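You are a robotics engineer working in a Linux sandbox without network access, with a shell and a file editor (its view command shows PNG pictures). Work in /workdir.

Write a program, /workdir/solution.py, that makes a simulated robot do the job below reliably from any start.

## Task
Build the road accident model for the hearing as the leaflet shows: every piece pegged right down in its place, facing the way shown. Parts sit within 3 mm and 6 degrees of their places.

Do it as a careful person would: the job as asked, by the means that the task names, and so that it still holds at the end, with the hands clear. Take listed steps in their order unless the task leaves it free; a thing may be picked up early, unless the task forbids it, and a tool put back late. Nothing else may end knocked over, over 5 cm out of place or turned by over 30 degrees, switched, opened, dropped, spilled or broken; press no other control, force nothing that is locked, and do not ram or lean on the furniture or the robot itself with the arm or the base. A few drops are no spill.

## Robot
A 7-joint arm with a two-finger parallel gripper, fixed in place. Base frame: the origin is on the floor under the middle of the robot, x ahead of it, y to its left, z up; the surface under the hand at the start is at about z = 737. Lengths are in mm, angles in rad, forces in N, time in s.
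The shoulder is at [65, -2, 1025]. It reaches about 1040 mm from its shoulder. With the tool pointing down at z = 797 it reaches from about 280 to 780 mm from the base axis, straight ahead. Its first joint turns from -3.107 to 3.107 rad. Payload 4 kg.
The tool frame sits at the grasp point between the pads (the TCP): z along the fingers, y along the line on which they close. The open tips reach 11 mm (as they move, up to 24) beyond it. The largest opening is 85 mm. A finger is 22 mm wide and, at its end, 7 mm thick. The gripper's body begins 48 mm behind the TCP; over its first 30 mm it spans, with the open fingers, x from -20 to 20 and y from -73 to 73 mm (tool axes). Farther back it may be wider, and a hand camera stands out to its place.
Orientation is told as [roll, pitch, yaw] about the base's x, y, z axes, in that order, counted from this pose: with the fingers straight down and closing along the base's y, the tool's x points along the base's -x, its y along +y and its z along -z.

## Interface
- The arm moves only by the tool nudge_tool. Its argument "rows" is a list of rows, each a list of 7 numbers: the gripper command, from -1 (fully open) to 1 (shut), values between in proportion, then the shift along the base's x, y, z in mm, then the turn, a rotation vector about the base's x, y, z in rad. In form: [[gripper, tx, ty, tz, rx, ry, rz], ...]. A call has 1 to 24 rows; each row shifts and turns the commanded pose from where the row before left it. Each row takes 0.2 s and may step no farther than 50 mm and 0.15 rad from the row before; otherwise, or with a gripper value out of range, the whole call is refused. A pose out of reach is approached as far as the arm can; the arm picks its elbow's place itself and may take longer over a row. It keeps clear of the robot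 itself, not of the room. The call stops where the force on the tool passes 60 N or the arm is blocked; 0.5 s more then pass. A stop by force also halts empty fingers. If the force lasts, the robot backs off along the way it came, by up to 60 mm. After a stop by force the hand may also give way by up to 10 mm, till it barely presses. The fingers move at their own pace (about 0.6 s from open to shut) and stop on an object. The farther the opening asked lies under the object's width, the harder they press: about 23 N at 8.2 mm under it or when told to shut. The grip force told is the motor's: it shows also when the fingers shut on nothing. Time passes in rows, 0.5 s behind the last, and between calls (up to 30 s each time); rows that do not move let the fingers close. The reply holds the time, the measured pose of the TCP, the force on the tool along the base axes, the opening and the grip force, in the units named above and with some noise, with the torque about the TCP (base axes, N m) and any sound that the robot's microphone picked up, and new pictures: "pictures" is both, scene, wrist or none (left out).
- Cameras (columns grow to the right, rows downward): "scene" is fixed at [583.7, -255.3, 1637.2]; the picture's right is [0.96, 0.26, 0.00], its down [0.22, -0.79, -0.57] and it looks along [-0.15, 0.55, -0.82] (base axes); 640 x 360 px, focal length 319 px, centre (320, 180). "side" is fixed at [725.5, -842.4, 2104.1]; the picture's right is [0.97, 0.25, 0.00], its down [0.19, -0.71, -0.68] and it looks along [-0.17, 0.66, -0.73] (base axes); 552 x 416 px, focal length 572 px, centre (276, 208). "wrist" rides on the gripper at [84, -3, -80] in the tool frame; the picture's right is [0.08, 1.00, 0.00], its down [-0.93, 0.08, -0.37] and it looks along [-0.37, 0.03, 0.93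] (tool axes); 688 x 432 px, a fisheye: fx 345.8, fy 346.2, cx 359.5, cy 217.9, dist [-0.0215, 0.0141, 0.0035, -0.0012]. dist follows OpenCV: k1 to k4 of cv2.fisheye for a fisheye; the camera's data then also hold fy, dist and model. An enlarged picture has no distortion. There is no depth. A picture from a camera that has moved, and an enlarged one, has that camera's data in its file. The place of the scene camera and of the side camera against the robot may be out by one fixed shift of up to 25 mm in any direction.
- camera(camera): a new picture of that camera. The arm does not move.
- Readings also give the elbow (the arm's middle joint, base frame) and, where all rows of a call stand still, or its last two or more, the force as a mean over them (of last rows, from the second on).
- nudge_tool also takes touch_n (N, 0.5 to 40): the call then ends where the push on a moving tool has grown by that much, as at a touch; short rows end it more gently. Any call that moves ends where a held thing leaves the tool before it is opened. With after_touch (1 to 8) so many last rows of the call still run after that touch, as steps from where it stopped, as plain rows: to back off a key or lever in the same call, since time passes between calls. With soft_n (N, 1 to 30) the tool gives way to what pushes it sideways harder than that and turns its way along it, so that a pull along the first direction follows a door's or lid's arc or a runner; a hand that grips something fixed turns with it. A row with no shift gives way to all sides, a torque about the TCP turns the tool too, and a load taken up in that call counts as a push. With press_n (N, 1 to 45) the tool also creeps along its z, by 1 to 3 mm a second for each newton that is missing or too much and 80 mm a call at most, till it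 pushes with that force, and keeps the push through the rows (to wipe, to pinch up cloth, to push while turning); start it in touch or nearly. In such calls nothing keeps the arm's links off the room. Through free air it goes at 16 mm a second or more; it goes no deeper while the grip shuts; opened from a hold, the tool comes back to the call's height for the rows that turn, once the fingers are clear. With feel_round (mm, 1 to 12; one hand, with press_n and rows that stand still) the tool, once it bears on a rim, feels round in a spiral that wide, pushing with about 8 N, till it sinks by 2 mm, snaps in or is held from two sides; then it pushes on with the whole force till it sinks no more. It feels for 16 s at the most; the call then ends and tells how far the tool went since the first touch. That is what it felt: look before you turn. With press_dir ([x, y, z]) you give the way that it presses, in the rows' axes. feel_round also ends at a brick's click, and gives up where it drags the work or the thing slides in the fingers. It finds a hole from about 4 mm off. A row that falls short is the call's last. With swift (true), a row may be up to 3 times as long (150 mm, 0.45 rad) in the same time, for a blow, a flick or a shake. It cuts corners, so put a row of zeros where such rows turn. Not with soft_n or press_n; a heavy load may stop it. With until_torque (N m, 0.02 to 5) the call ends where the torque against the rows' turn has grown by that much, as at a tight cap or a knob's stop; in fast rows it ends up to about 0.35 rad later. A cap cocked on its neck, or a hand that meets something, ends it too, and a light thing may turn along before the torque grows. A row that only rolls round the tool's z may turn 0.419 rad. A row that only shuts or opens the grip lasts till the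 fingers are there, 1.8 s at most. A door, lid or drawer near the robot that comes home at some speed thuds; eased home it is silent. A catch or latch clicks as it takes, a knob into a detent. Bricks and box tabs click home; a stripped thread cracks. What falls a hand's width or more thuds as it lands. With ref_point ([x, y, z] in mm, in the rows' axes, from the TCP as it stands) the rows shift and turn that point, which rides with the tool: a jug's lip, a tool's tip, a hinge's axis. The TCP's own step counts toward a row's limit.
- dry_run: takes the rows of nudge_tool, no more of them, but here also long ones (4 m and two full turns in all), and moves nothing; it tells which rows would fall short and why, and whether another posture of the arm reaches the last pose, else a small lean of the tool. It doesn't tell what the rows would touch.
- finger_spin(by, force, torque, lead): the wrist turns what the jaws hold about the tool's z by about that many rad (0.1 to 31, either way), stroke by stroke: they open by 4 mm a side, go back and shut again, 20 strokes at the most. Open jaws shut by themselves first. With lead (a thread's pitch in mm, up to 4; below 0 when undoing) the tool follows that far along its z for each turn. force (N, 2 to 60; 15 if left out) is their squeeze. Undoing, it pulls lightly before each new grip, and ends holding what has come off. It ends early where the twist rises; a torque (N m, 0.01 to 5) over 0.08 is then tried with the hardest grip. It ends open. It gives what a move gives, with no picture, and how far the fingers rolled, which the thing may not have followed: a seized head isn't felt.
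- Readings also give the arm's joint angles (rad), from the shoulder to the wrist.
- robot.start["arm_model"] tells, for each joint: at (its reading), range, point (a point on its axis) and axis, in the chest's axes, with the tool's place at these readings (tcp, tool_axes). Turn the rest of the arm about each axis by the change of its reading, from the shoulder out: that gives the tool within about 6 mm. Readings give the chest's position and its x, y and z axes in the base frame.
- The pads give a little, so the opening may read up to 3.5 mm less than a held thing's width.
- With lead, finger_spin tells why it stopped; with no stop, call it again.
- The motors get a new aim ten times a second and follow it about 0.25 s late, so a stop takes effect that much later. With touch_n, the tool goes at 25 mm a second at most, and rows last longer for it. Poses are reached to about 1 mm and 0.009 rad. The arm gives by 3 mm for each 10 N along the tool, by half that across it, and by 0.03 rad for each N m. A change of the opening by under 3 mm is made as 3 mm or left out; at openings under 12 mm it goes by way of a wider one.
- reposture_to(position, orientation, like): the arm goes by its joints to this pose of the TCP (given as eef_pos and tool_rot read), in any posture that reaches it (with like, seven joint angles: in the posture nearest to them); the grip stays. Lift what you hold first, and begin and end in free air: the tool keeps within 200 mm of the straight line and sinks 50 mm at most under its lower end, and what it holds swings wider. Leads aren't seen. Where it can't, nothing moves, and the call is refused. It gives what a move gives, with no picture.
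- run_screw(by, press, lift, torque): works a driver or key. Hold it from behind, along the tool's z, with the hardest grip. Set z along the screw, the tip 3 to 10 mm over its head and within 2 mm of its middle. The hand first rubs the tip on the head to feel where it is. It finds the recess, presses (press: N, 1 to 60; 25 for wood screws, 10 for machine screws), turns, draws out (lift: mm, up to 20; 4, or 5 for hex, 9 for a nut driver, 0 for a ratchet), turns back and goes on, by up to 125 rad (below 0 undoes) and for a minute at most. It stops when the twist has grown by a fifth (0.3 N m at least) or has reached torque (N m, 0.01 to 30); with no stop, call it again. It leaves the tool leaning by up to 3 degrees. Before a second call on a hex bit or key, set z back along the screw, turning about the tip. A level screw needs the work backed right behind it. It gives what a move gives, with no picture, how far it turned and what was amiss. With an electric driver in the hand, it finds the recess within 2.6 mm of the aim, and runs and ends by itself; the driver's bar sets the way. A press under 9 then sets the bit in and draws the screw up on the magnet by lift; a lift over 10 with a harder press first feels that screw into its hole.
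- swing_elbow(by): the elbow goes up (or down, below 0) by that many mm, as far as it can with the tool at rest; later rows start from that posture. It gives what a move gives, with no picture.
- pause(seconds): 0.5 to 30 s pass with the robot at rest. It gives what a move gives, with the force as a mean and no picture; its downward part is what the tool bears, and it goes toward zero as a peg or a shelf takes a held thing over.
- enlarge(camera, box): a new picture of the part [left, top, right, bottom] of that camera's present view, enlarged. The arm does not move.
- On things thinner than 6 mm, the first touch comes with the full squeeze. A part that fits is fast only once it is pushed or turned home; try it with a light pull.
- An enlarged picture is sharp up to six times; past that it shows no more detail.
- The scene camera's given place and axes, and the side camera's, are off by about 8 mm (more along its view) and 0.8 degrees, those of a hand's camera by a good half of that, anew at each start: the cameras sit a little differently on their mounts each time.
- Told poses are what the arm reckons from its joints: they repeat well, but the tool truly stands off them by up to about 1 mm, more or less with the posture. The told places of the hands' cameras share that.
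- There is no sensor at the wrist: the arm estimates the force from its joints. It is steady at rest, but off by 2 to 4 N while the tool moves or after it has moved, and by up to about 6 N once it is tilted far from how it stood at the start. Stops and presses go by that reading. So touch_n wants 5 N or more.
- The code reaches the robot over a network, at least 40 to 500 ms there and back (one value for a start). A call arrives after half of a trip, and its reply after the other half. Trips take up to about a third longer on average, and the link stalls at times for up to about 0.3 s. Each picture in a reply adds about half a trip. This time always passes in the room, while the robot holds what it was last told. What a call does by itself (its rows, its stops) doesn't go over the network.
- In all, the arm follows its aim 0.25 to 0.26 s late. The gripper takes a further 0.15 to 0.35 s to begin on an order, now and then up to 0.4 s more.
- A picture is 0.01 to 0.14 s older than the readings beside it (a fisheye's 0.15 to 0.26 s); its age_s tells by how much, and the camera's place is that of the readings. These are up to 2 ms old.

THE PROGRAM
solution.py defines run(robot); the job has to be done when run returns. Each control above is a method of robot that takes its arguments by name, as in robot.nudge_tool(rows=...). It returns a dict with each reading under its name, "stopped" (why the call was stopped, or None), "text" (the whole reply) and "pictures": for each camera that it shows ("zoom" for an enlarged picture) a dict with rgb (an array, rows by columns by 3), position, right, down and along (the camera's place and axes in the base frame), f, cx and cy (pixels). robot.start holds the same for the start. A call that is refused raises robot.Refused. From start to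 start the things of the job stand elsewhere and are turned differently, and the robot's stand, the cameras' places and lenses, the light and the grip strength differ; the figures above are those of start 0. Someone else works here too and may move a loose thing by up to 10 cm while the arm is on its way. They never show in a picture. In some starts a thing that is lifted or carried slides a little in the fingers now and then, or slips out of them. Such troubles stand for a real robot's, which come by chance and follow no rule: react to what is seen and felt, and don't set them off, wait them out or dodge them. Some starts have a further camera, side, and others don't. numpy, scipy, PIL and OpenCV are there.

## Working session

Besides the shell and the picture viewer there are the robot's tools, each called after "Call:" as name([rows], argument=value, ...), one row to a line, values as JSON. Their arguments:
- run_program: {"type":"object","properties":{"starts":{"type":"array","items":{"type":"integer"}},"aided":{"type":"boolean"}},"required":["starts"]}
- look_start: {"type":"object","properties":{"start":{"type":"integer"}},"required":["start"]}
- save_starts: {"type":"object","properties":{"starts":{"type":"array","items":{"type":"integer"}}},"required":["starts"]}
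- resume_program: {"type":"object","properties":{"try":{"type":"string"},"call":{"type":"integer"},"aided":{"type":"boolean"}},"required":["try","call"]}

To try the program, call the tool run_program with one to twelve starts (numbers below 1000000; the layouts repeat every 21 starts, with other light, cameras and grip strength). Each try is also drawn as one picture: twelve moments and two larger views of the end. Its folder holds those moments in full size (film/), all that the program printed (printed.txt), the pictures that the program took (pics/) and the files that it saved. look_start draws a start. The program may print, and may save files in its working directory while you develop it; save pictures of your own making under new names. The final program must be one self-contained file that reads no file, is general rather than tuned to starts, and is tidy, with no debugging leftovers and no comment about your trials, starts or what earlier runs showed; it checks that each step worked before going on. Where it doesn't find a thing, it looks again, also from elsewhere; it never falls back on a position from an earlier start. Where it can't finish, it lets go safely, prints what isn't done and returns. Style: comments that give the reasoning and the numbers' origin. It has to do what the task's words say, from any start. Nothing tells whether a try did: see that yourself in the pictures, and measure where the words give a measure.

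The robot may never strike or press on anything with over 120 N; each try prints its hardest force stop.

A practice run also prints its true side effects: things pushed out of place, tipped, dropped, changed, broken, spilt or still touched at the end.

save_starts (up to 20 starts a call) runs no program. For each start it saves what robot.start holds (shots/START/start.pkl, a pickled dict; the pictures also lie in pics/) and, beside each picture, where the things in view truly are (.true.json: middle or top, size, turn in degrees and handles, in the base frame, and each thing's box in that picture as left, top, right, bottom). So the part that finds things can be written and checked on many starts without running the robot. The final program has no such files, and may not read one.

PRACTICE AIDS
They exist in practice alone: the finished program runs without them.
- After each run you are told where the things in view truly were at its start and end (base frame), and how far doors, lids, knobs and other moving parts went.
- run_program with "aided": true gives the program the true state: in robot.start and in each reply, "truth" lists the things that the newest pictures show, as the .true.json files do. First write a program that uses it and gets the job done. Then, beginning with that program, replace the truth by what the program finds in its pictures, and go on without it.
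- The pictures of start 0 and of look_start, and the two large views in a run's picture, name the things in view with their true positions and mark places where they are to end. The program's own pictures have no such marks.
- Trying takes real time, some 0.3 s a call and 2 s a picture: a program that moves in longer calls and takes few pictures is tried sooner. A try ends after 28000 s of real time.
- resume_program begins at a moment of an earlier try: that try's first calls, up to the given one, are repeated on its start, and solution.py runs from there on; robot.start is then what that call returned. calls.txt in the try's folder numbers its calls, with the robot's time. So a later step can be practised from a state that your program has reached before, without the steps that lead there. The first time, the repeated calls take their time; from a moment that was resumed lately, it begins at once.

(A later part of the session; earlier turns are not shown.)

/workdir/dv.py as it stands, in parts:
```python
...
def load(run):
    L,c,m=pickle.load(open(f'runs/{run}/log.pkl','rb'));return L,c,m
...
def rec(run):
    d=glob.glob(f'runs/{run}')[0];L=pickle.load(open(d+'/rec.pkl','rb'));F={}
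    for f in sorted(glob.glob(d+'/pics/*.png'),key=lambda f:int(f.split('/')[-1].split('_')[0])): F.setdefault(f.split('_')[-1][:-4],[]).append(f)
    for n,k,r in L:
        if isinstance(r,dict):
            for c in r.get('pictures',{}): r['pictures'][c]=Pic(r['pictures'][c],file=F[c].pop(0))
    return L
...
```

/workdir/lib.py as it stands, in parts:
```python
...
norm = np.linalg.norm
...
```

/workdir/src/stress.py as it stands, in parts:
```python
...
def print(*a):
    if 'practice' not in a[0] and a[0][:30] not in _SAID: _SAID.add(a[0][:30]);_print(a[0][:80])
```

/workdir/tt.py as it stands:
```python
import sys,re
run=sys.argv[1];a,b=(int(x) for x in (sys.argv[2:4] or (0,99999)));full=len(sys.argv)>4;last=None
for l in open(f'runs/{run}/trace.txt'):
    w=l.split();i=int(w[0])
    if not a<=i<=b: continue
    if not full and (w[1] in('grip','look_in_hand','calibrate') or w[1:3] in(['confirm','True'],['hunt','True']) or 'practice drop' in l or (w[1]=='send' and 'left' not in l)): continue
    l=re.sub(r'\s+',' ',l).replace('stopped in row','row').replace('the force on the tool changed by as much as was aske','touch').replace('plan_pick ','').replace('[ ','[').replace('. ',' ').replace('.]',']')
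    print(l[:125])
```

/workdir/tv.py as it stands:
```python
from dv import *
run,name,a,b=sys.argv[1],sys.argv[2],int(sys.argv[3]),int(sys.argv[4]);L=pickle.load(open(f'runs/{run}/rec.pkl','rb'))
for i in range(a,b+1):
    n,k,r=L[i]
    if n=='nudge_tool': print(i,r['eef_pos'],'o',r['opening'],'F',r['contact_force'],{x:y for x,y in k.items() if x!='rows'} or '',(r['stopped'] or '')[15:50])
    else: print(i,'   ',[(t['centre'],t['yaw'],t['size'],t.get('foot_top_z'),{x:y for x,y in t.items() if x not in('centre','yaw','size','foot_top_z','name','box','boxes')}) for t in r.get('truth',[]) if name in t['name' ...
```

Call:
run_program(starts=[200,201,202,203,204,205,206,207,208,209], aided=true)

```text
start 200: the program ran to its end; ended at 651 s after 326 calls; force stops 0; side effects: none; picture: runs/016_start200/film.png
truly, at the start (base frame, mm): junction board middle [536.0, 336.0, 750.0], turned -45.0 degrees; blue model car middle [638.0, -70.0, 769.0], turned 151.0 degrees; model van middle [268.0, 501.0, 776.0], turned 143.0 degrees; model hedge middle [316.0, 565.0, 772.0], turned 143.0 degrees; model shop middle [361.0, 626.0, 780.0], turned -36.0 degrees; model traffic light middle [182.0, 540.0, 792.0], turned 50.0 degrees; model street lamp middle [225.0, 597.0, 807.0], turned -37.0 degrees; model tree middle [278.0, 668.0, 795.0], turned -149.0 degrees; yellow model car middle [220.0, 437.0, 769.0], turned 144.0 degrees; red model car middle [676.0, 0.0, 769.0], turned 152.0 degrees; model bus shelter middle [714.0, 71.0, 778.0], turned 151.0 degrees; model house middle [752.0, 141.0, 787.0], turned 152.0 degrees; model traffic light middle [748.0, -61.0, 792.0], turned 169.0 degrees; model tree middle [786.0, 9.0, 795.0],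 turned -166.0 degrees; peg board middle [722.0, 21.0, 750.0], turned -28.0 degrees
truly, at the end (base frame, mm): junction board middle [536.0, 337.0, 750.0], turned -45.0 degrees; blue model car middle [578.0, 345.0, 769.0], turned -117.0 degrees; model van middle [455.0, 440.0, 776.0], turned 135.0 degrees; model hedge middle [553.0, 461.0, 772.0], turned -135.0 degrees; model shop middle [710.0, 305.0, 780.0], turned -45.0 degrees; model traffic light middle [634.0, 317.0, 792.0], turned -45.0 degrees; model street lamp middle [439.0, 316.0, 807.0], turned 135.0 degrees; model tree middle [573.0, 137.0, 795.0], turned 167.0 degrees; yellow model car middle [640.0, 250.0, 769.0], turned 135.0 degrees; red model car middle [494.0, 316.0, 769.0], turned -35.0 degrees; model bus shelter middle [360.0, 352.0, 778.0], turned 135.0 degrees; model house middle [506.0, 511.0, 787.0], turned -45.0 degrees; model traffic light middle [538.0, 412.0, 792.0], turned -44.0 degrees; model tree middle [531.0, 180.0, 795.0], turned -179.0 degrees; peg board middle [722.0, 21.0, 750.0], turned -28.0 degrees; leaflet middle [738.0, 572.0, 874.0], turned -55.0 degrees
The model is built.
cpu 92 calls 327

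start 201: the program ran to its end; ended at 933 s after 427 calls; force stops 0; side effects: none; picture: runs/016_start201/film.png
truly, at the start (base frame, mm): junction board middle [469.0, 324.0, 749.0], turned -60.0 degrees; blue model car middle [643.0, 17.0, 768.0], turned -52.0 degrees; model van middle [295.0, 563.0, 775.0], turned -46.0 degrees; model hedge middle [353.0, 618.0, 771.0], turned 134.0 degrees; model shop middle [408.0, 671.0, 779.0], turned -46.0 degrees; model traffic light middle [217.0, 616.0, 791.0], turned 66.0 degrees; model street lamp middle [269.0, 665.0, 806.0], turned -46.0 degrees; model tree middle [333.0, 726.0, 794.0], turned 46.0 degrees; yellow model car middle [237.0, 508.0, 768.0], turned -46.0 degrees; red model car middle [705.0, 67.0, 768.0], turned 129.0 degrees; model bus shelter middle [767.0, 118.0, 777.0], turned 129.0 degrees; model house middle [829.0, 168.0, 786.0], turned 129.0 degrees; model traffic light middle [747.0, -17.0, 791.0], turned 113.0 degrees; model tree middle [810.0, 34.0, 794.0], turned -33.0 degrees
truly, at the end (base frame, mm): junction board middle [469.0, 323.0, 749.0], turned -60.0 degrees; blue model car middle [512.0, 320.0, 768.0], turned -131.0 degrees; model van middle [417.0, 443.0, 775.0], turned 119.0 degrees; model hedge middle [516.0, 439.0, 771.0], turned -150.0 degrees; model shop middle [630.0, 248.0, 779.0], turned -60.0 degrees; model traffic light middle [490.0, 396.0, 791.0], turned -60.0 degrees; model street lamp middle [370.0, 328.0, 806.0], turned 120.0 degrees; model tree middle [425.0, 172.0, 794.0], turned -132.0 degrees; yellow model car middle [547.0, 213.0, 768.0], turned 120.0 degrees; red model car middle [423.0, 314.0, 768.0], turned -50.0 degrees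; model bus shelter middle [302.0, 382.0, 777.0], turned 120.0 degrees; model house middle [484.0, 500.0, 786.0], turned -60.0 degrees; model traffic light middle [558.0, 280.0, 791.0], turned -60.0 degrees; model tree middle [455.0, 121.0, 794.0], turned -133.0 degrees; peg board middle [755.0, 69.0, 749.0], turned -51.0 degrees
blue car: stopped in row 13: the held thing left the tool; the commanded pose is now the measured one
The model is built.
cpu 211 calls 428

start 202: the program ran to its end; ended at 808 s after 338 calls; force stops 0; side effects: none; picture: runs/016_start202/film.png
truly, at the start (base frame, mm): junction board middle [558.0, 372.0, 745.0], turned -39.0 degrees; blue model car middle [258.0, 556.0, 764.0], turned -38.0 degrees; model van middle [694.0, 13.0, 771.0], turned 125.0 degrees; model hedge middle [760.0, 60.0, 767.0], turned 125.0 degrees; model shop middle [822.0, 104.0, 775.0], turned -55.0 degrees; model traffic light middle [625.0, 77.0, 787.0], turned 85.0 degrees; model street lamp middle [683.0, 118.0, 802.0], turned -55.0 degrees; model tree middle [755.0, 170.0, 790.0], turned -84.0 degrees; yellow model car middle [629.0, -33.0, 764.0], turned -55.0 degrees; red model car middle [209.0, 494.0, 764.0], turned 141.0 degrees; model bus shelter middle [308.0, 619.0, 773.0], turned 141.0 degrees; model house middle [358.0, 681.0, 782.0], turned 141.0 degrees; model traffic light middle [318.0, 483.0, 787.0], turned 106.0 degrees; model tree middle [368.0, 546.0, 790.0], turned 22.0 degrees; peg board middle [307.0, 569.0, 745.0], turned -39.0 degrees
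truly, at the end (base frame, mm): junction board middle [559.0, 373.0, 745.0], turned -39.0 degrees; blue model car middle [601.0, 386.0, 764.0], turned -111.0 degrees; model van middle [468.0, 467.0, 771.0], turned 141.0 degrees; model hedge middle [562.0, 498.0, 767.0], turned -128.0 degrees; model shop middle [736.0, 360.0, 775.0], turned -39.0 degrees; model traffic light middle [553.0, 448.0, 787.0], turned -39.0 degrees; model street lamp middle [465.0, 342.0, 802.0], turned 142.0 degrees; model tree middle [572.0, 216.0, 790.0], turned 22.0 degrees; yellow model car middle [672.0, 298.0, 764.0], turned 142.0 degrees; red model car middle [520.0, 348.0, 764.0], turned -29.0 degrees; model bus shelter middle [382.0, 368.0, 773.0], turned 141.0 degrees; model house middle [510.0, 543.0, 782.0], turned -39.0 degrees; model traffic light middle [658.0, 364.0, 787.0], turned -38.0 degrees; model tree middle [619.0, 179.0, 790.0], turned 36.0 degrees; leaflet middle [716.0, 614.0, 869.0], turned -47.0 degrees; peg board middle [307.0, 569.0, 745.0], turned -39.0 degrees
van: stopped in row 5: the held thing left the tool; the commanded pose is now the measured one
The model is built.
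cpu 142 calls 339

start 203: the program ran to its end; ended at 765 s after 332 calls; force stops 0; side effects: none; picture: runs/016_start203/film.png
truly, at the start (base frame, mm): junction board middle [439.0, 355.0, 741.0], turned -55.0 degrees; blue model car middle [714.0, 158.0, 760.0], turned 138.0 degrees; model van middle [144.0, 568.0, 767.0], turned 110.0 degrees; model hedge middle [220.0, 595.0, 763.0], turned 110.0 degrees; model shop middle [292.0, 621.0, 771.0], turned -70.0 degrees; model traffic light middle [95.0, 648.0, 783.0], turned 6.0 degrees; model street lamp middle [161.0, 672.0, 798.0], turned -70.0 degrees; model tree middle [245.0, 702.0, 786.0], turned 84.0 degrees; yellow model car middle [69.0, 541.0, 760.0], turned -71.0 degrees; red model car middle [660.0, 99.0, 760.0], turned 138.0 degrees; model bus shelter middle [768.0, 218.0, 769.0], turned 138.0 degrees; model house middle [822.0, 277.0, 778.0], turned 138.0 degrees; model traffic light middle [769.0, 82.0, 783.0], turned 50.0 degrees; model tree middle [823.0, 141.0, 786.0], turned -17.0 degrees
truly, at the end (base frame, mm): junction board middle [439.0, 354.0, 741.0], turned -55.0 degrees; blue model car middle [482.0, 355.0, 760.0], turned -127.0 degrees; model van middle [378.0, 470.0, 767.0], turned 125.0 degrees; model hedge middle [477.0, 474.0, 763.0], turned -145.0 degrees; model shop middle [606.0, 293.0, 771.0], turned -55.0 degrees; model traffic light middle [531.0, 317.0, 783.0], turned -55.0 degrees; model street lamp middle [340.0, 351.0, 798.0], turned 125.0 degrees; model tree middle [442.0, 151.0, 786.0], turned 78.0 degrees; yellow model car middle [526.0, 251.0, 760.0], turned 125.0 degrees; red model car middle [394.0, 341.0, 760.0], turned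 -45.0 degrees; model bus shelter middle [268.0, 399.0, 769.0], turned 125.0 degrees; model house middle [439.0, 531.0, 778.0], turned -55.0 degrees; model traffic light middle [455.0, 428.0, 783.0], turned -55.0 degrees; model tree middle [408.0, 200.0, 786.0], turned 138.0 degrees; peg board middle [172.0, 610.0, 741.0], turned -70.0 degrees
The model is built.
cpu 94 calls 333

start 204: the program ran to its end; ended at 684 s after 360 calls; force stops 0; side effects: none; picture: runs/016_start204/film.png
truly, at the start (base frame, mm): junction board middle [473.0, 382.0, 755.0], turned -35.0 degrees; blue model car middle [156.0, 440.0, 773.0], turned 142.0 degrees; model van middle [205.0, 503.0, 780.0], turned 142.0 degrees; model hedge middle [255.0, 565.0, 777.0], turned 142.0 degrees; model shop middle [303.0, 625.0, 785.0], turned -38.0 degrees; model traffic light middle [121.0, 544.0, 796.0], turned 148.0 degrees; model street lamp middle [165.0, 600.0, 811.0], turned -35.0 degrees; model tree middle [220.0, 670.0, 800.0], turned -151.0 degrees; yellow model car middle [694.0, 197.0, 773.0], turned 136.0 degrees; red model car middle [637.0, 140.0, 773.0], turned 135.0 degrees; model bus shelter middle [750.0, 254.0, 782.0], turned 135.0 degrees; model house middle [806.0, 311.0, 792.0], turned 135.0 degrees; model traffic light middle [745.0, 118.0, 796.0], turned -37.0 degrees; model tree middle [801.0, 175.0, 800.0], turned 100.0 degrees; peg board middle [207.0, 553.0, 755.0], turned -38.0 degrees
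truly, at the end (base frame, mm): junction board middle [474.0, 382.0, 755.0], turned -35.0 degrees; blue model car middle [514.0, 398.0, 773.0], turned -107.0 degrees; model van middle [377.0, 470.0, 780.0], turned 145.0 degrees; model hedge middle [469.0, 508.0, 777.0], turned -126.0 degrees; model shop middle [652.0, 381.0, 785.0], turned -35.0 degrees; model traffic light middle [574.0, 379.0, 796.0], turned -36.0 degrees; model street lamp middle [382.0, 346.0, 811.0], turned 145.0 degrees; model tree middle [545.0, 192.0, 800.0], turned -34.0 degrees; yellow model car middle [591.0, 314.0, 773.0], turned 145.0 degrees; red model car middle [436.0, 355.0, 773.0], turned -25.0 degrees; model bus shelter middle [298.0, 367.0, 782.0], turned 145.0 degrees; model house middle [414.0, 549.0, 792.0], turned -35.0 degrees; model traffic light middle [463.0, 457.0, 796.0], turned -36.0 degrees; model tree middle [497.0, 227.0, 800.0], turned -68.0 degrees; peg board middle [207.0, 552.0, 755.0], turned -39.0 degrees; leaflet middle [641.0, 618.0, 879.0], turned -34.0 degrees
The model is built.
cpu 106 calls 361

start 205: the program ran to its end; ended at 715 s after 341 calls; force stops 0; side effects: none; picture: runs/016_start205/film.png
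truly, at the start (base frame, mm): junction board middle [565.0, 323.0, 754.0], turned -55.0 degrees; blue model car middle [217.0, 447.0, 772.0], turned 124.0 degrees; model van middle [283.0, 492.0, 779.0], turned 124.0 degrees; model hedge middle [349.0, 537.0, 776.0], turned 124.0 degrees; model shop middle [413.0, 580.0, 784.0], turned -56.0 degrees; model traffic light middle [215.0, 557.0, 795.0], turned 125.0 degrees; model street lamp middle [274.0, 597.0, 810.0], turned -56.0 degrees; model tree middle [347.0, 647.0, 799.0], turned 95.0 degrees; yellow model car middle [684.0, 56.0, 772.0], turned -55.0 degrees; red model car middle [619.0, 10.0, 772.0], turned -55.0 degrees; model bus shelter middle [750.0, 102.0, 781.0], turned 125.0 degrees; model house middle [815.0, 148.0, 791.0], turned 125.0 degrees; model traffic light middle [721.0, -31.0, 795.0], turned 78.0 degrees; model tree middle [787.0, 15.0, 799.0], turned 158.0 degrees; peg board middle [299.0, 539.0, 754.0], turned -56.0 degrees
truly, at the end (base frame, mm): junction board middle [566.0, 323.0, 754.0], turned -55.0 degrees; blue model car middle [609.0, 324.0, 772.0], turned -127.0 degrees; model van middle [505.0, 439.0, 779.0], turned 125.0 degrees; model hedge middle [605.0, 442.0, 776.0], turned -146.0 degrees; model shop middle [732.0, 261.0, 784.0], turned -56.0 degrees; model traffic light middle [658.0, 286.0, 795.0], turned -56.0 degrees; model street lamp middle [467.0, 320.0, 810.0], turned 124.0 degrees; model tree middle [567.0, 120.0, 799.0], turned 82.0 degrees; yellow model car middle [652.0, 219.0, 772.0], turned 125.0 degrees; red model car middle [520.0, 311.0, 772.0], turned -46.0 degrees; model bus shelter middle [395.0, 370.0, 781.0], turned 124.0 degrees; model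 house middle [567.0, 500.0, 791.0], turned -55.0 degrees; model traffic light middle [581.0, 397.0, 795.0], turned -56.0 degrees; model tree middle [533.0, 169.0, 799.0], turned 92.0 degrees; peg board middle [299.0, 539.0, 754.0], turned -56.0 degrees; leaflet middle [748.0, 591.0, 878.0], turned -49.0 degrees
The model is built.
cpu 104 calls 342

start 206: the program ran to its end; ended at 815 s after 379 calls; force stops 0; side effects: none; picture: runs/016_start206/film.png
truly, at the start (base frame, mm): junction board middle [507.0, 313.0, 748.0], turned -54.0 degrees; blue model car middle [627.0, 55.0, 766.0], turned 130.0 degrees; model van middle [236.0, 541.0, 773.0], turned 134.0 degrees; model hedge middle [293.0, 596.0, 770.0], turned -46.0 degrees; model shop middle [349.0, 649.0, 778.0], turned -46.0 degrees; model traffic light middle [157.0, 593.0, 789.0], turned -134.0 degrees; model street lamp middle [209.0, 642.0, 804.0], turned -46.0 degrees; model tree middle [273.0, 704.0, 793.0], turned 132.0 degrees; yellow model car middle [178.0, 485.0, 766.0], turned 133.0 degrees; red model car middle [688.0, 106.0, 766.0], turned 130.0 degrees; model bus shelter middle [749.0, 158.0, 775.0], turned 130.0 degrees; model house middle [810.0, 210.0, 785.0], turned 130.0 degrees; model traffic light middle [732.0, 23.0, 789.0], turned -10.0 degrees; model tree middle [793.0, 75.0, 793.0], turned 107.0 degrees; peg board middle [738.0, 109.0, 748.0], turned -50.0 degrees
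truly, at the end (base frame, mm): junction board middle [507.0, 313.0, 748.0], turned -54.0 degrees; blue model car middle [551.0, 315.0, 766.0], turned -126.0 degrees; model van middle [444.0, 428.0, 773.0], turned 126.0 degrees; model hedge middle [543.0, 434.0, 770.0], turned 36.0 degrees; model shop middle [676.0, 255.0, 778.0], turned -54.0 degrees; model traffic light middle [521.0, 388.0, 789.0], turned -54.0 degrees; model street lamp middle [408.0, 308.0, 804.0], turned 126.0 degrees; model tree middle [514.0, 110.0, 793.0], turned -174.0 degrees; yellow model car middle [596.0, 212.0, 766.0], turned 126.0 degrees; red model car middle [463.0, 299.0, 766.0], turned -44.0 degrees; model bus shelter middle [336.0, 356.0, 775.0], turned 126.0 degrees; model house middle [505.0, 491.0, 785.0], turned -54.0 degrees; model traffic light middle [601.0, 279.0, 789.0], turned -54.0 degrees; model tree middle [479.0, 159.0, 793.0], turned -116.0 degrees; peg board middle [244.0, 590.0, 748.0], turned -46.0 degrees; leaflet middle [723.0, 595.0, 872.0], turned -51.0 degrees
tree: stopped in row 7: the held thing left the tool; the commanded pose is now the measured one
The model is built.
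cpu 133 calls 380

start 207: the program ran to its end; ended at 1023 s after 501 calls; force stops 0; side effects: cm tree0 on the floor; cm signal1 on the floor; cm tree1 on the floor; picture: runs/016_start207/film.png
truly, at the start (base frame, mm): junction board middle [432.0, 358.0, 746.0], turned -35.0 degrees; blue model car middle [612.0, 139.0, 764.0], turned -34.0 degrees; model van middle [161.0, 564.0, 771.0], turned 131.0 degrees; model hedge middle [221.0, 617.0, 768.0], turned 131.0 degrees; model shop middle [279.0, 667.0, 776.0], turned -49.0 degrees; model traffic light middle [85.0, 620.0, 787.0], turned 96.0 degrees; model street lamp middle [139.0, 667.0, 802.0], turned -49.0 degrees; model tree middle [206.0, 726.0, 791.0], turned -78.0 degrees; yellow model car middle [101.0, 512.0, 764.0], turned -50.0 degrees; red model car middle [658.0, 204.0, 764.0], turned 145.0 degrees; model bus shelter middle [704.0, 270.0, 773.0], turned 145.0 degrees; model house middle [750.0, 335.0, 783.0], turned -34.0 degrees; model traffic light middle [721.0, 135.0, 787.0], turned 53.0 degrees; model tree middle [767.0, 200.0, 791.0], turned 109.0 degrees; peg board middle [705.0, 220.0, 746.0], turned -35.0 degrees
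truly, at the end (base frame, mm): junction board middle [472.0, 408.0, 757.0], turned -57.0 degrees; blue model car middle [482.0, 440.0, 786.0], turned -130.0 degrees; model van middle [312.0, 572.0, 756.0], turned 35.0 degrees; model hedge middle [429.0, 614.0, 745.0], turned 79.0 degrees; model shop middle [745.0, 186.0, 780.0], turned -151.0 degrees; model street lamp middle [369.0, 407.0, 808.0], turned 132.0 degrees; model tree middle [279.0, 110.0, 18.0], turned -158.0 degrees; yellow model car middle [562.0, 291.0, 776.0], turned 150.0 degrees; red model car middle [426.0, 396.0, 773.0], turned -47.0 degrees; model bus shelter middle [241.0, 360.0, 750.0], turned 124.0 degrees; model house middle [367.0, 666.0, 767.0], turned 137.0 degrees; model traffic light middle [304.0, 138.0, 4.0], turned -153.0 degrees; model tree middle [-13.0, -575.0, 18.0], turned -26.0 degrees; leaflet middle [611.0, 684.0, 870.0], turned -30.0 degrees; peg board middle [705.0, 220.0, 746.0], turned -35.0 degrees
yellow car: stopped in row 3: the held thing left the tool; the commanded pose is now the measured one
yellow car: the arm fell short of its goal
yellow car: the arm fell short of its goal
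yellow car: the arm fell short of its goal
yellow car: the arm fell short of its goal
yellow car: the arm fell short of its goal
yellow car: the arm fell short of its goal
yellow car: the arm fell short of its goal
yellow car: the arm fell short of its goal
yellow car: the arm fell short of its goal
yellow car: the arm fell short of its goal
yellow car: the arm fell short of its goal
yellow car: the arm fell short of its goal
yellow car: the arm fell short of its goal
yellow car: the arm fell short of its goal
yellow car: the arm fell short of its goal
Stopped: the arm fell short of its goal.
Not in place: yellow car.
cpu 184 calls 502

start 208: the program ran to its end; ended at 784 s after 353 calls; force stops 0; side effects: none; picture: runs/016_start208/film.png
truly, at the start (base frame, mm): junction board middle [482.0, 329.0, 757.0], turned -51.0 degrees; blue model car middle [236.0, 475.0, 775.0], turned -48.0 degrees; model van middle [295.0, 530.0, 782.0], turned 133.0 degrees; model hedge middle [353.0, 584.0, 779.0], turned 133.0 degrees; model shop middle [409.0, 637.0, 787.0], turned -46.0 degrees; model traffic light middle [217.0, 583.0, 798.0], turned -103.0 degrees; model street lamp middle [269.0, 632.0, 813.0], turned -47.0 degrees; model tree middle [334.0, 693.0, 802.0], turned 86.0 degrees; yellow model car middle [717.0, 86.0, 775.0], turned -57.0 degrees; red model car middle [650.0, 42.0, 775.0], turned -57.0 degrees; model bus shelter middle [784.0, 129.0, 784.0], turned 123.0 degrees; model house middle [851.0, 173.0, 794.0], turned 123.0 degrees; model traffic light middle [750.0, -2.0, 798.0], turned 135.0 degrees; model tree middle [818.0, 41.0, 802.0], turned -27.0 degrees; peg board middle [303.0, 579.0, 757.0], turned -47.0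 degrees
truly, at the end (base frame, mm): junction board middle [482.0, 329.0, 757.0], turned -51.0 degrees; blue model car middle [525.0, 333.0, 775.0], turned -123.0 degrees; model van middle [412.0, 440.0, 782.0], turned 130.0 degrees; model hedge middle [511.0, 451.0, 779.0], turned -140.0 degrees; model shop middle [653.0, 281.0, 787.0], turned -51.0 degrees; model traffic light middle [491.0, 404.0, 798.0], turned -50.0 degrees; model street lamp middle [383.0, 318.0, 813.0], turned 130.0 degrees; model tree middle [501.0, 127.0, 802.0], turned 68.0 degrees; yellow model car middle [577.0, 233.0, 775.0], turned 129.0 degrees; red model car middle [438.0, 313.0, 775.0], turned -40.0 degrees; model bus shelter middle [308.0, 361.0, 784.0], turned 129.0 degrees; model house middle [468.0, 506.0, 794.0], turned -51.0 degrees; model traffic light middle [577.0, 300.0, 798.0], turned -50.0 degrees; model tree middle [463.0, 173.0, 802.0], turned 11.0 degrees; peg board middle [303.0, 579.0, 757.0], turned -47.0 degrees; leaflet middle [698.0, 593.0, 881.0], turned -42.0 degrees
The model is built.
cpu 99 calls 354

start 209: the program ran to its end; ended at 623 s after 332 calls; force stops 0; side effects: none; picture: runs/016_start209/film.png
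truly, at the start (base frame, mm): junction board middle [490.0, 364.0, 740.0], turned -47.0 degrees; blue model car middle [636.0, 78.0, 758.0], turned 132.0 degrees; model van middle [219.0, 499.0, 765.0], turned 136.0 degrees; model hedge middle [275.0, 557.0, 762.0], turned 136.0 degrees; model shop middle [327.0, 612.0, 770.0], turned -44.0 degrees; model traffic light middle [139.0, 547.0, 781.0], turned -26.0 degrees; model street lamp middle [188.0, 599.0, 796.0], turned -44.0 degrees; model tree middle [249.0, 663.0, 785.0], turned 102.0 degrees; yellow model car middle [696.0, 131.0, 758.0], turned 132.0 degrees; red model car middle [164.0, 441.0, 758.0], turned -43.0 degrees; model bus shelter middle [756.0, 185.0, 767.0], turned 132.0 degrees; model house middle [815.0, 238.0, 777.0], turned 132.0 degrees; model traffic light middle [742.0, 49.0, 781.0], turned -52.0 degrees; model tree middle [802.0, 103.0, 785.0], turned 171.0 degrees; peg board middle [225.0, 548.0, 740.0], turned -44.0 degrees
truly, at the end (base frame, mm): junction board middle [490.0, 362.0, 740.0], turned -47.0 degrees; blue model car middle [532.0, 369.0, 758.0], turned -119.0 degrees; model van middle [412.0, 468.0, 765.0], turned 132.0 degrees; model hedge middle [511.0, 485.0, 762.0], turned -137.0 degrees; model shop middle [664.0, 324.0, 770.0], turned -47.0 degrees; model traffic light middle [587.0, 339.0, 781.0], turned -47.0 degrees; model street lamp middle [392.0, 345.0, 796.0], turned 133.0 degrees; model tree middle [521.0, 161.0, 785.0], turned -136.0 degrees; yellow model car middle [591.0, 272.0, 758.0], turned 134.0 degrees; red model car middle [447.0, 343.0, 758.0], turned -37.0 degrees; model bus shelter middle [315.0, 383.0, 767.0], turned 133.0 degrees;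 model house middle [465.0, 538.0, 777.0], turned -47.0 degrees; model traffic light middle [494.0, 438.0, 781.0], turned -47.0 degrees; model tree middle [481.0, 205.0, 785.0], turned 120.0 degrees; peg board middle [225.0, 548.0, 740.0], turned -44.0 degrees; leaflet middle [680.0, 630.0, 864.0], turned -50.0 degrees
The model is built.
cpu 92 calls 333
```

```bash
cd /workdir && python3 chk.py 016 | cut -c1-100; python3 tt.py 016_start207 | head -50; python3 tt.py 016_start207 | tail -8
```

```text
016_start200 OK [1.3 1.  0.  0. ] n327
016_start201 OK [1.6 1.  0.  0. ] n428
016_start202 OK [1.4 1.  0.  0. ] n339
016_start203 OK [0.9 0.  0.  0. ] n333
016_start204 OK [1.3 1.  0.  0. ] n361
016_start205 OK [2. 1. 0. 0.] n342
016_start206 OK [1.2 0.  0.  0. ] n380
016_start207 BAD blue car d46.5 a-1 z-5 tilt98; red car d1.1 a0 z-16 tilt4; yellow car d12.1 a27 z-1
016_start208 OK [2. 1. 0. 0.] n354
016_start209 OK [1. 1. 0. 0.] n333
29 survey ['[432 358 754] yaw -36 ', '[708 219 755] yaw 144 ', '[172 613 754] yaw 130 '] missing [] 
29 == blue car w34/46 lean 0>1 skew 0 to [24 36] 
51 == red car w34/46 lean 0>0 skew 0 to [-15 -44] 
73 == yellow car w34/46 lean 0>0 skew 0 to [135 12] 
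96 == van w38/50 lean 0>0 skew 0 to [-130 16] 
118 == hedge w16/28 lean 0>0 skew 0 to [-76 100] 
141 == shop w51/63 lean 6>6 skew 0 to [146 105] 
163 == house w74.0/86 lean 12>12 skew 0 to [-145 102] 
185 == traffic light w14.0/26 lean 0>0 skew 0 to [-52 55] 
207 == traffic light w14.0/26 lean 0>0 skew 0 to [83 55] 
230 == street lamp w12.0/24 lean 0>0 skew 0 to [-54 -92] 
252 == bus shelter w28/40 lean 0>0 skew 0 to [-135 -114] 
273 == tree w40.0/52 lean 12>12 skew 0 to [108 -114] 
297 == tree w40.0/52 lean 12>12 skew 0 to [168 -114] 
333 examine yellow car 0.83 [561 285 754] yaw 171 up [-0 -0 1] t105 
333 inspect blu:0.0 red:0.0 yellow car:NO van:2.7 hed:2.6 sho:2.0 hou:2.4 tra:2.2 tra:2.8 str:2.5 bus:2.7 tre:2.4 tre:2.4 
333 == yellow car w34/46 lean 0>0 skew 0 to [135 12] 
350 send row 3: the held thing left the tool; the commanded pose is z1042.7 o0.0 [] 
350 !! peg_in row 3: the held thing left the tool; the commanded pose is now the measured one 
366 examine yellow car 0.82 [541 251 769] yaw 146 up [-0.04 -0.01 1 ] t155 
366 == yellow car w34/46 lean 3>0 skew 0 to [135 12] 
382 !! peg_in the arm fell short of its goal 
441 !! survey the arm fell short of its goal 
448 !! survey the arm fell short of its goal 
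452 !! survey the arm fell short of its goal 
456 !! survey the arm fell short of its goal 
460 !! survey the arm fell short of its goal 
464 !! survey the arm fell short of its goal 
468 !! survey the arm fell short of its goal 
472 !! survey the arm fell short of its goal 
476 !! survey the arm fell short of its goal 
480 !! survey the arm fell short of its goal 
484 !! survey the arm fell short of its goal 
488 !! survey the arm fell short of its goal 
492 !! survey the arm fell short of its goal 
496 !! survey the arm fell short of its goal 
500 !! inspect the arm fell short of its goal 
472 !! survey the arm fell short of its goal 
476 !! survey the arm fell short of its goal 
480 !! survey the arm fell short of its goal 
484 !! survey the arm fell short of its goal 
488 !! survey the arm fell short of its goal 
492 !! survey the arm fell short of its goal 
496 !! survey the arm fell short of its goal 
500 !! inspect the arm fell short of its goal 
```

View /workdir/runs/016_start207/film.png

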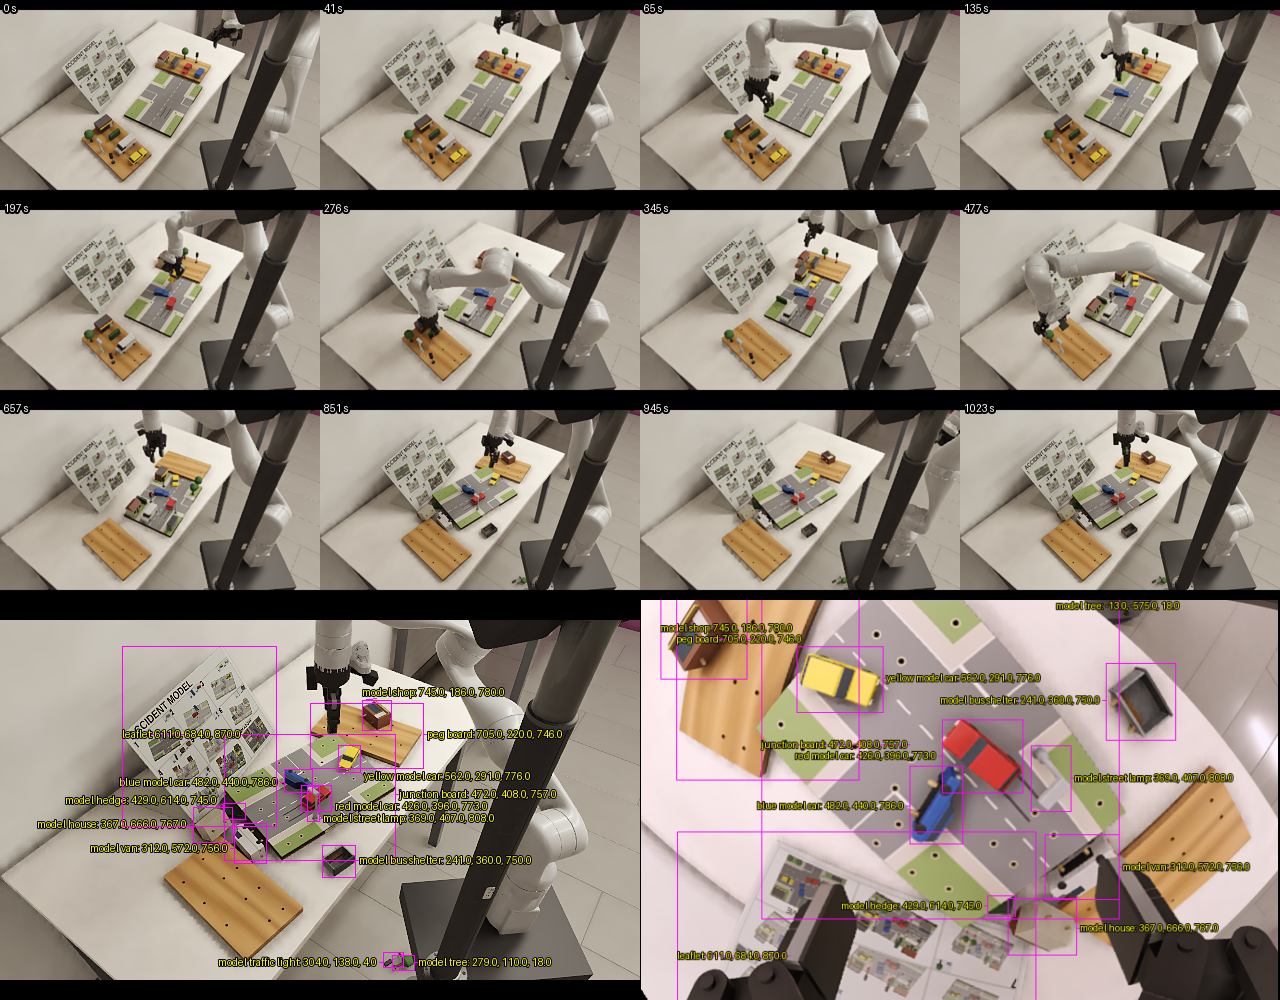

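```bash
cd /workdir && python3 tt.py 016_start207 73 97 f; python3 tt.py 016_start207 333 383 f;  python3 tv.py 016_start207 yellow 86 98 | cut -c1-150; python3 - <<'EOF'
import pickle
L=pickle.load(open('/workdir/runs/016_start207/rec.pkl','rb'));last=None
for i,(n,k,r) in enumerate(L[:400]):
    t=[(t['name'][:6],t['centre'],t['yaw'],t['tilt']) for t in r.get('truth',[]) if t['name'] in('yellow model car','junction board')]
    if len(t)==2 and t!=last and i>90: print(i,t);last=t
EOF
```

```text
73 confirm True 0.88 [-0.5 -0.2 -0.3][0.1 0.1 -0.4] 
73 == yellow car w34/46 lean 0>0 skew 0 to [135 12] 
76 confirm True 0.89 [102 511 754] yaw -51 u 
79 confirm True 0.95 [101 512 755] yaw -51 u 
81 grip 34.5 F[2.5 2.3 1.7] 
88 look_in_hand 0.82/0.77 slid [-0.3 -0.2 -0.3] -0.1 at [-0.4 -0.5 29 ][-0.4 0.3 -0.2] 
90 look_in_hand 0.83/0.76 slid [-0 -0 0] -0.0 at [-1 -0.4 14.6][-0.1 -0.1 -0.2] 
92 send row 9: touch z783.2 o33.9 ['touch_n'] 
93 look_in_hand 0.81/0.71 slid [-0 -0 0] -0.0 at [-0.2 -0.1 0.3][-0.2 -0.1 -0.2] 
96 confirm True 0.88 [-0.1 -0.1 -0.4][0.2 0 -0.3] 
96 == van w38/50 lean 0>0 skew 0 to [-130 16] 
333 examine yellow car 0.83 [561 285 754] yaw 171 up [-0 -0 1] t105 
333 inspect blu:0.0 red:0.0 yellow car:NO van:2.7 hed:2.6 sho:2.0 hou:2.4 tra:2.2 tra:2.8 str:2.5 bus:2.7 tre:2.4 tre:2.4 
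333 == yellow car w34/46 lean 0>0 skew 0 to [135 12] 
335 confirm True 0.92 [-11.9 -1.3 -0.7][-0.2 -0.1 26.8] 
338 confirm True 0.90 [-11.7 -1.5 -0.8][-0.2 -0 26.7] 
340 grip 33.9 F[3.5 1.7 2 ] 
350 send row 3: the held thing left the tool; the commanded pose is z1042.7 o0.0 [] 
350 !! peg_in row 3: the held thing left the tool; the commanded pose is now the measured one 
351 grip 0.0 F[1.7 3.2 1.8] 
366 examine yellow car 0.82 [541 251 769] yaw 146 up [-0.04 -0.01 1 ] t155 
366 hunt True at [380 378 1025] 
366 == yellow car w34/46 lean 3>0 skew 0 to [135 12] 
369 confirm True 0.90 [541 251 770] yaw 146 u 
372 confirm True 0.93 [541 250 770] yaw 146 u 
374 grip 34.5 F[0.3 1 3.2] 
382 !! peg_in the arm fell short of its goal 
383 grip 36.0 F[1.7 4.8 -10.4] 
86     [([550.0, 288.0, 823.0], 145.0, [84.0, 35.0, 39.0], [803.0, 843.0], {'tilt': 1})]
87 [549.2, 291.2, 812.0] o 33.9 F [1.1, 3.7, 2.9] {'touch_n': 15} 
88     [([550.0, 291.0, 793.0], 145.0, [84.0, 35.0, 39.0], [774.0, 813.0], {'tilt': 0})]
89 [549.8, 290.6, 797.6] o 33.9 F [0.7, 1.8, 1.5] {'touch_n': 15} 
90     [([550.0, 290.0, 779.0], 145.0, [84.0, 35.0, 39.0], [759.0, 799.0], {'tilt': 0})]
91 [548.9, 290.8, 797.7] o 33.9 F [1.2, 1.9, 1.1]  
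92 [549.2, 291.0, 783.2] o 33.9 F [0.4, 0.6, 3.0] {'touch_n': 8} 9: the force on the tool changed by
93     [([550.0, 290.0, 764.0], 145.0, [84.0, 35.0, 39.0], [745.0, 784.0], {'tilt': 0})]
94 [549.3, 291.1, 783.3] o 45.5 F [0.5, 0.8, 3.3]  
95 [549.0, 290.6, 823.7] o 45.5 F [1.2, 2.8, 0.1]  
96     [([550.0, 291.0, 764.0], 145.0, [84.0, 35.0, 39.0], [745.0, 784.0], {'tilt': 0})]
97 [548.8, 290.4, 911.5] o 85.3 F [0.7, 1.2, 1.4]  
98 [161.4, 564.4, 914.9] o 85.3 F [1.2, 1.9, 0.9]  
91 [('juncti', [432.0, 358.0, 746.0], -35.0, 0), ('yellow', [549.0, 290.0, 779.0], 145.0, 0)]
92 [('juncti', [432.0, 358.0, 746.0], -35.0, 0), ('yellow', [550.0, 290.0, 764.0], 145.0, 0)]
94 [('juncti', [432.0, 358.0, 746.0], -35.0, 0), ('yellow', [550.0, 291.0, 764.0], 145.0, 0)]
183 [('juncti', [432.0, 357.0, 746.0], -35.0, 0), ('yellow', [560.0, 285.0, 764.0], 172.0, 0)]
250 [('juncti', [432.0, 358.0, 746.0], -35.0, 0), ('yellow', [560.0, 285.0, 764.0], 172.0, 0)]
317 [('juncti', [431.0, 358.0, 746.0], -35.0, 0), ('yellow', [560.0, 285.0, 764.0], 172.0, 0)]
341 [('juncti', [430.0, 358.0, 751.0], -35.0, 2), ('yellow', [558.0, 284.0, 774.0], 172.0, 2)]
342 [('juncti', [431.0, 358.0, 754.0], -35.0, 2), ('yellow', [558.0, 285.0, 778.0], 172.0, 2)]
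343 [('juncti', [434.0, 356.0, 772.0], -35.0, 8), ('yellow', [558.0, 284.0, 810.0], 172.0, 8)]
344 [('juncti', [434.0, 378.0, 770.0], -43.0, 7), ('yellow', [548.0, 291.0, 808.0], 164.0, 7)]
345 [('juncti', [437.0, 386.0, 771.0], -45.0, 7), ('yellow', [547.0, 293.0, 808.0], 162.0, 7)]
347 [('juncti', [493.0, 376.0, 868.0], -65.0, 40), ('yellow', [548.0, 290.0, 976.0], 149.0, 40)]
348 [('juncti', [496.0, 376.0, 870.0], -64.0, 39), ('yellow', [552.0, 289.0, 977.0], 149.0, 39)]
349 [('juncti', [380.0, 442.0, 928.0], -71.0, 55), ('yellow', [408.0, 368.0, 1054.0], 152.0, 55)]
350 [('juncti', [454.0, 370.0, 755.0], -59.0, 2), ('yellow', [540.0, 251.0, 780.0], 147.0, 2)]
375 [('juncti', [453.0, 370.0, 760.0], -60.0, 4), ('yellow', [538.0, 251.0, 790.0], 147.0, 4)]
376 [('juncti', [454.0, 369.0, 766.0], -60.0, 6), ('yellow', [538.0, 252.0, 800.0], 147.0, 6)]
377 [('juncti', [468.0, 409.0, 765.0], -61.0, 6), ('yellow', [551.0, 290.0, 798.0], 146.0, 6)]
379 [('juncti', [502.0, 385.0, 876.0], -68.0, 37), ('yellow', [551.0, 289.0, 979.0], 145.0, 37)]
380 [('juncti', [457.0, 427.0, 928.0], -68.0, 53), ('yellow', [491.0, 343.0, 1046.0], 150.0, 53)]
381 [('juncti', [458.0, 424.0, 926.0], -70.0, 53), ('yellow', [490.0, 341.0, 1046.0], 149.0, 53)]
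382 [('juncti', [427.0, 423.0, 900.0], -62.0, 46), ('yellow', [477.0, 345.0, 1018.0], 155.0, 46)]
383 [('juncti', [427.0, 423.0, 900.0], -62.0, 46), ('yellow', [476.0, 345.0, 1018.0], 155.0, 46)]
384 [('juncti', [428.0, 423.0, 900.0], -62.0, 46), ('yellow', [478.0, 345.0, 1017.0], 155.0, 46)]
385 [('juncti', [472.0, 408.0, 757.0], -57.0, 4), ('yellow', [562.0, 291.0, 776.0], 150.0, 5)]
```

```bash
cd /workdir && cat > t23.py <<'EOF'
import pickle,glob,sys,numpy as np
# things that jumped while the hand was far from them
for d in sorted(glob.glob('runs/'+(sys.argv[1] if sys.argv[1:] else '0*')+'/rec.pkl')):
    L=pickle.load(open(d,'rb'));last={};near={};out=[]
    for i,(n,k,r) in enumerate(L):
        if not isinstance(r,dict): continue
        if 'eef_pos' in r:
            for nm,(j,c,y) in last.items(): near[nm]=min(near[nm],np.linalg.norm((c-r['eef_pos'])[:2]))
        for t in r.get('truth',[]):
            nm=t['name'];c=np.array(t['centre'])
            if nm in('model tree','model traffic light','peg board'):
                ks=[q for q in last if q.startswith(nm)];ds=[np.linalg.norm(last[q][1]-c) for q in ks]
                nm=ks[int(np.argmin(ds))] if ks and (min(ds)<150 or len(ks)==2) else nm+str(len(ks))
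            if nm in last:
                j,c0,y0=last[nm];dy=(t['yaw']-y0+180)%360-180
                if (np.linalg.norm(c-c0)>4 or abs(dy)>5) and (near[nm]>90 or 'board' in nm or 'leaf' in nm) and np.linalg.norm(c-c0)<150: out.append(f"{j}-{i} {nm} {c-c0} {dy}")
            last[nm]=(i,c,t['yaw']);near[nm]=np.linalg.norm((c-L[max(q for q in range(i+1) if isinstance(L[q][2],dict) and 'eef_pos' in L[q][2])][2]['eef_pos'])[:2])
    if out: print(d[5:-8],len(L),out[:4])
EOF
python3 t23.py; python3 tv.py 016_start207 yellow 339 347 | cut -c1-130; sed -n '180,187p' runs/016_start207/calls.txt | cut -c1-150
```

```text
011_start19 393 ['259-259 model traffic light0 [  85. -105.   64.] 0.0', '260-260 model traffic light0 [  84. -105.   64.] 0.0', '261-261 model traffic light0 [  85. -104.   28.] 1.0', '262-262 model traffic light0 [  85. -104.   28.] 1.0']
011_start2 893 ['599-599 model tree1 [-22.  56.   0.] -33.0', '599-600 model tree1 [ 22. -56.   0.] 33.0', '600-600 model tree1 [-22.  56.   0.] -33.0', '600-601 model tree1 [ 22. -56.   0.] 33.0']
011_start6 415 ['302-302 model traffic light1 [  87. -102.   30.] 0.0', '303-303 model traffic light1 [  87. -102.   30.] 0.0', '304-304 model traffic light1 [  87. -103.   17.] 0.0', '305-305 model traffic light1 [  87. -103.   17.] 0.0']
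011_start9 894 ['759-759 model tree0 [-54.  27.   0.] 118.0', '759-760 model tree0 [ 54. -27.   0.] -118.0', '760-760 model tree0 [-54.  27.   0.] 118.0', '760-761 model tree0 [ 54. -27.   0.] -118.0']
012_start100 797 ['395-395 model traffic light0 [  75. -113.   57.] 0.0', '396-396 model traffic light0 [  75. -113.   57.] 0.0', '397-397 model traffic light0 [  77. -113.   30.] 0.0', '398-398 model traffic light0 [  77. -113.   30.] 0.0']
012_start101 1079 ['735-736 model traffic light0 [  78. -107.   59.] 0.0', '736-737 model traffic light0 [  78. -107.   59.] 0.0', '737-738 model traffic light0 [  78. -110.   28.] 0.0', '738-739 model traffic light0 [  78. -110.   28.] 0.0']
012_start103 1128 ['843-843 model traffic light0 [  84. -106.   28.] -121.0', '844-844 model traffic light0 [  84. -105.   28.] -121.0', '845-845 model traffic light0 [  84. -103.   15.] -121.0', '846-846 model traffic light0 [  84. -103.   15.] -121.0']
012_start105 792 ['481-481 model traffic light0 [-142.    1.   27.] -91.0', '482-482 model traffic light0 [-142.    1.   27.] -91.0', '483-483 model traffic light0 [-142.    1.   27.] -91.0', '484-484 model traffic light0 [-138.   -3.   28.] -92.0']
015_start106 694 ['527-527 model traffic light0 [111. -75.  57.] 0.0', '528-528 model traffic light0 [111. -75.  57.] 0.0', '529-529 model traffic light0 [113. -75.  26.] 0.0', '530-530 model traffic light0 [113. -75.  26.] 0.0']
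015_start107 820 ['372-372 model traffic light0 [  51. -125.   27.] 0.0', '373-373 model traffic light0 [  51. -125.   27.] 0.0', '374-374 model traffic light0 [  52. -125.   16.] 0.0', '375-375 model traffic light0 [  52. -125.   16.] 0.0']
015_start108 578 ['391-392 model traffic light1 [104. -86.  58.] 0.0', '392-393 model traffic light1 [104. -86.  58.] 0.0', '393-394 model traffic light1 [102. -88.  27.] 0.0', '394-395 model traffic light1 [102. -88.  27.] 0.0']
015_start109 637 ['508-509 model traffic light0 [107. -81.  57.] 0.0', '509-510 model traffic light0 [107. -81.  57.] 0.0', '510-511 model traffic light0 [107. -82.  27.] 0.0', '511-512 model traffic light0 [107. -82.  27.] 0.0']
016_start200 327 ['218-219 model traffic light0 [ 96. -94.  28.] -1.0', '219-220 model traffic light0 [ 96. -94.  29.] -1.0', '220-221 model traffic light0 [ 95. -94.  16.] -1.0', '221-222 model traffic light0 [ 95. -94.  16.] -1.0']
016_start201 428 ['316-316 model traffic light0 [  68. -116.   29.] 0.0', '317-317 model traffic light0 [  68. -116.   29.] 0.0', '318-318 model traffic light0 [  69. -117.   15.] 0.0', '319-319 model traffic light0 [  69. -117.   15.] 0.0']
016_start202 339 ['229-229 model traffic light1 [105. -85.  28.] -1.0', '230-230 model traffic light1 [105. -85.  28.] -1.0', '231-231 model traffic light1 [105. -84.  15.] 0.0', '232-232 model traffic light1 [105. -85.  15.] 0.0']
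016_start203 333 ['170-171 model traffic light1 [-2. -3.  3.] 0.0', '170-171 model tree1 [-2. -3.  7.] 0.0', '170-171 peg board0 [ 0. -2.  6.] 0.0', '171-172 model tree1 [ 1.  1. -7.] 0.0']
016_start204 361 ['250-251 model traffic light0 [111. -78.  28.] 0.0', '251-252 model traffic light0 [111. -78.  28.] 0.0', '252-253 model traffic light0 [111. -77.  17.] 0.0', '253-254 model traffic light0 [111. -77.  18.] 0.0']
016_start205 342 ['224-225 model traffic light0 [  76. -112.   29.] 0.0', '225-226 model traffic light0 [  76. -112.   29.] 0.0', '226-227 model traffic light0 [  78. -111.   17.] 0.0', '227-228 model traffic light0 [  78. -111.   17.] 0.0']
016_start206 380 ['218-218 model traffic light0 [  81. -109.   59.] 0.0', '219-219 model traffic light0 [  81. -109.   59.] 0.0', '220-220 model traffic light0 [  79. -110.   28.] 0.0', '221-221 model traffic light0 [  79. -110.   28.] 0.0']
016_start207 502 ['182-183 yellow model car [10. -6.  0.] 27.0', '218-218 model traffic light0 [110. -78.  58.] -1.0', '219-219 model traffic light0 [110. -78.  59.] 0.0', '220-220 model traffic light0 [111. -76.  28.] 0.0']
016_start208 354 ['172-173 model traffic light1 [-2. -5.  4.] 0.0', '172-173 model tree1 [-3. -4.  7.] 1.0', '172-173 peg board1 [-2. -3.  7.] 1.0', '173-174 model tree1 [ 2.  4. -7.] 0.0']
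016_start209 333 ['221-222 model traffic light0 [ 92. -99.  29.] 1.0', '222-223 model traffic light0 [ 92. -99.  29.] 1.0', '223-224 model traffic light0 [ 93. -99.  15.] 0.0', '224-225 model traffic light0 [ 93. -99.  15.] 0.0']
339 [559.9, 284.7, 782.1] o 46.4 F [2.7, 1.7, 3.3] {'touch_n': 15} 
340 [559.8, 285.0, 782.0] o 33.9 F [3.5, 1.7, 2.0]  
341 [558.0, 284.9, 791.3] o 33.9 F [0.0, 4.1, -11.7]  
342 [558.2, 285.5, 795.8] o 33.9 F [-1.7, 3.4, -12.6]  
343 [558.3, 284.4, 828.5] o 34.5 F [-4.2, 3.9, -12.1]  
344 [551.3, 290.3, 826.8] o 42.9 F [0.2, -1.3, -9.2]  
345 [550.2, 292.1, 827.1] o 42.9 F [0.0, -0.5, -9.3]  
346     [([547.0, 293.0, 808.0], 162.0, [84.0, 35.0, 39.0], [783.0, 833.0], {'tilt': 7})]
347 [548.7, 293.1, 1001.3] o 38.3 F [-2.0, 3.2, -13.4]  
180 372.7 s nudge_tool
181 375.6 s nudge_tool
182 375.9 s enlarge
183 378.5 s nudge_tool
184 380.4 s nudge_tool
185 380.7 s enlarge
186 383.4 s nudge_tool
187 388.2 s nudge_tool
```

```bash
cd /workdir && cat > t23.py <<'EOF'
import pickle,glob,sys,numpy as np
# things that jumped while the hand was far from them
N=np.linalg.norm
for d in sorted(glob.glob('runs/'+(sys.argv[1] if sys.argv[1:] else '0*')+'/rec.pkl')):
    L=pickle.load(open(d,'rb'));hist=[];out=[];E=[]
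    for i,(n,k,r) in enumerate(L):
        E.append(np.array(r['eef_pos']) if isinstance(r,dict) and 'eef_pos' in r else E[-1])
        if not isinstance(r,dict): continue
        T=r.get('truth',[])
        for t in T:
            nm=t['name'];c=np.array(t['centre']);H=[h for h in hist[-400:] if h[1]==nm]
            if not H or any(N(h[2]-c)<=4 and abs((t['yaw']-h[3]+180)%360-180)<=5 for h in H): continue
            j,_,c0,y0=min(H[::-1],key=lambda h:round(N(h[2]-c)/8))
            if any(u['name']==nm and N(u['centre']-c0)<4 for u in T if u is not t) or N(c-c0)>150: continue
            if min(min(N((e-c)[:2]),N((e-c0)[:2])) for e in E[j:])>90 or 'board' in nm or 'leaf' in nm: out.append(f"{j}-{i} {nm[-9:]} {(c-c0).astype(int)} {(t['yaw']-y0+180)%360-180:.0f}")
        hist+=[(i,t['name'],np.array(t['centre']),t['yaw']) for t in T]
    if out: print(d[5:-8],len(L),out[:4])
EOF
python3 t23.py; python3 tt.py 016_start203 160 176 f; python3 tv.py 016_start203 house 168 173 | cut -c1-120
```

```text
012_start101 1079 ['896-897 odel tree [ 3 -2  2] -14']
015_start106 694 ['596-597 odel tree [-2  1  1] -19']
016_start203 333 ['170-171 fic light [-2 -3  3] 0', '170-171 odel tree [-2 -3  7] 0', '170-171 peg board [ 0 -2  6] 0']
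016_start207 502 ['182-183 model car [10 -6  0] 27', '340-341 ion board [-1  0  5] 0', '340-341 model car [-2  0  6] 0', '340-341 fic light [-1  0  4] 0']
016_start208 354 ['172-173 fic light [-2 -5  4] 0', '172-173 odel tree [-3 -4  7] 1', '172-173 peg board [-2 -3  7] 1']
162 confirm True 0.82 [0.1 0.5 -0.5][0.1 0.1 0.1] 
162 == house w49.6/62 lean 36>36 skew 4 to [-145 102] 
165 confirm True 0.96 [822 276 749] yaw 138 u 
168 confirm True 0.93 [822 276 750] yaw 138 u 
170 grip 50.0 F[1.6 0.9 -0.7] 
168     [([822.0, 277.0, 778.0], 138.0, [74.0, 50.0, 76.0], [740.0, 816.0], {'tilt': 0})]
169 [817.5, 279.1, 801.8] o 61.9 F [-0.1, -0.6, -1.1] {'touch_n': 15} 
170 [817.1, 279.6, 802.6] o 50.0 F [1.6, 0.9, -0.7]  
171 [816.4, 277.6, 814.6] o 50.0 F [-0.7, 2.2, -5.8]  
172 [815.9, 278.3, 874.0] o 50.0 F [-0.6, 0.0, -2.7]  
173 [552.2, 453.4, 872.4] o 50.0 F [-0.7, -0.6, -0.6]  
```

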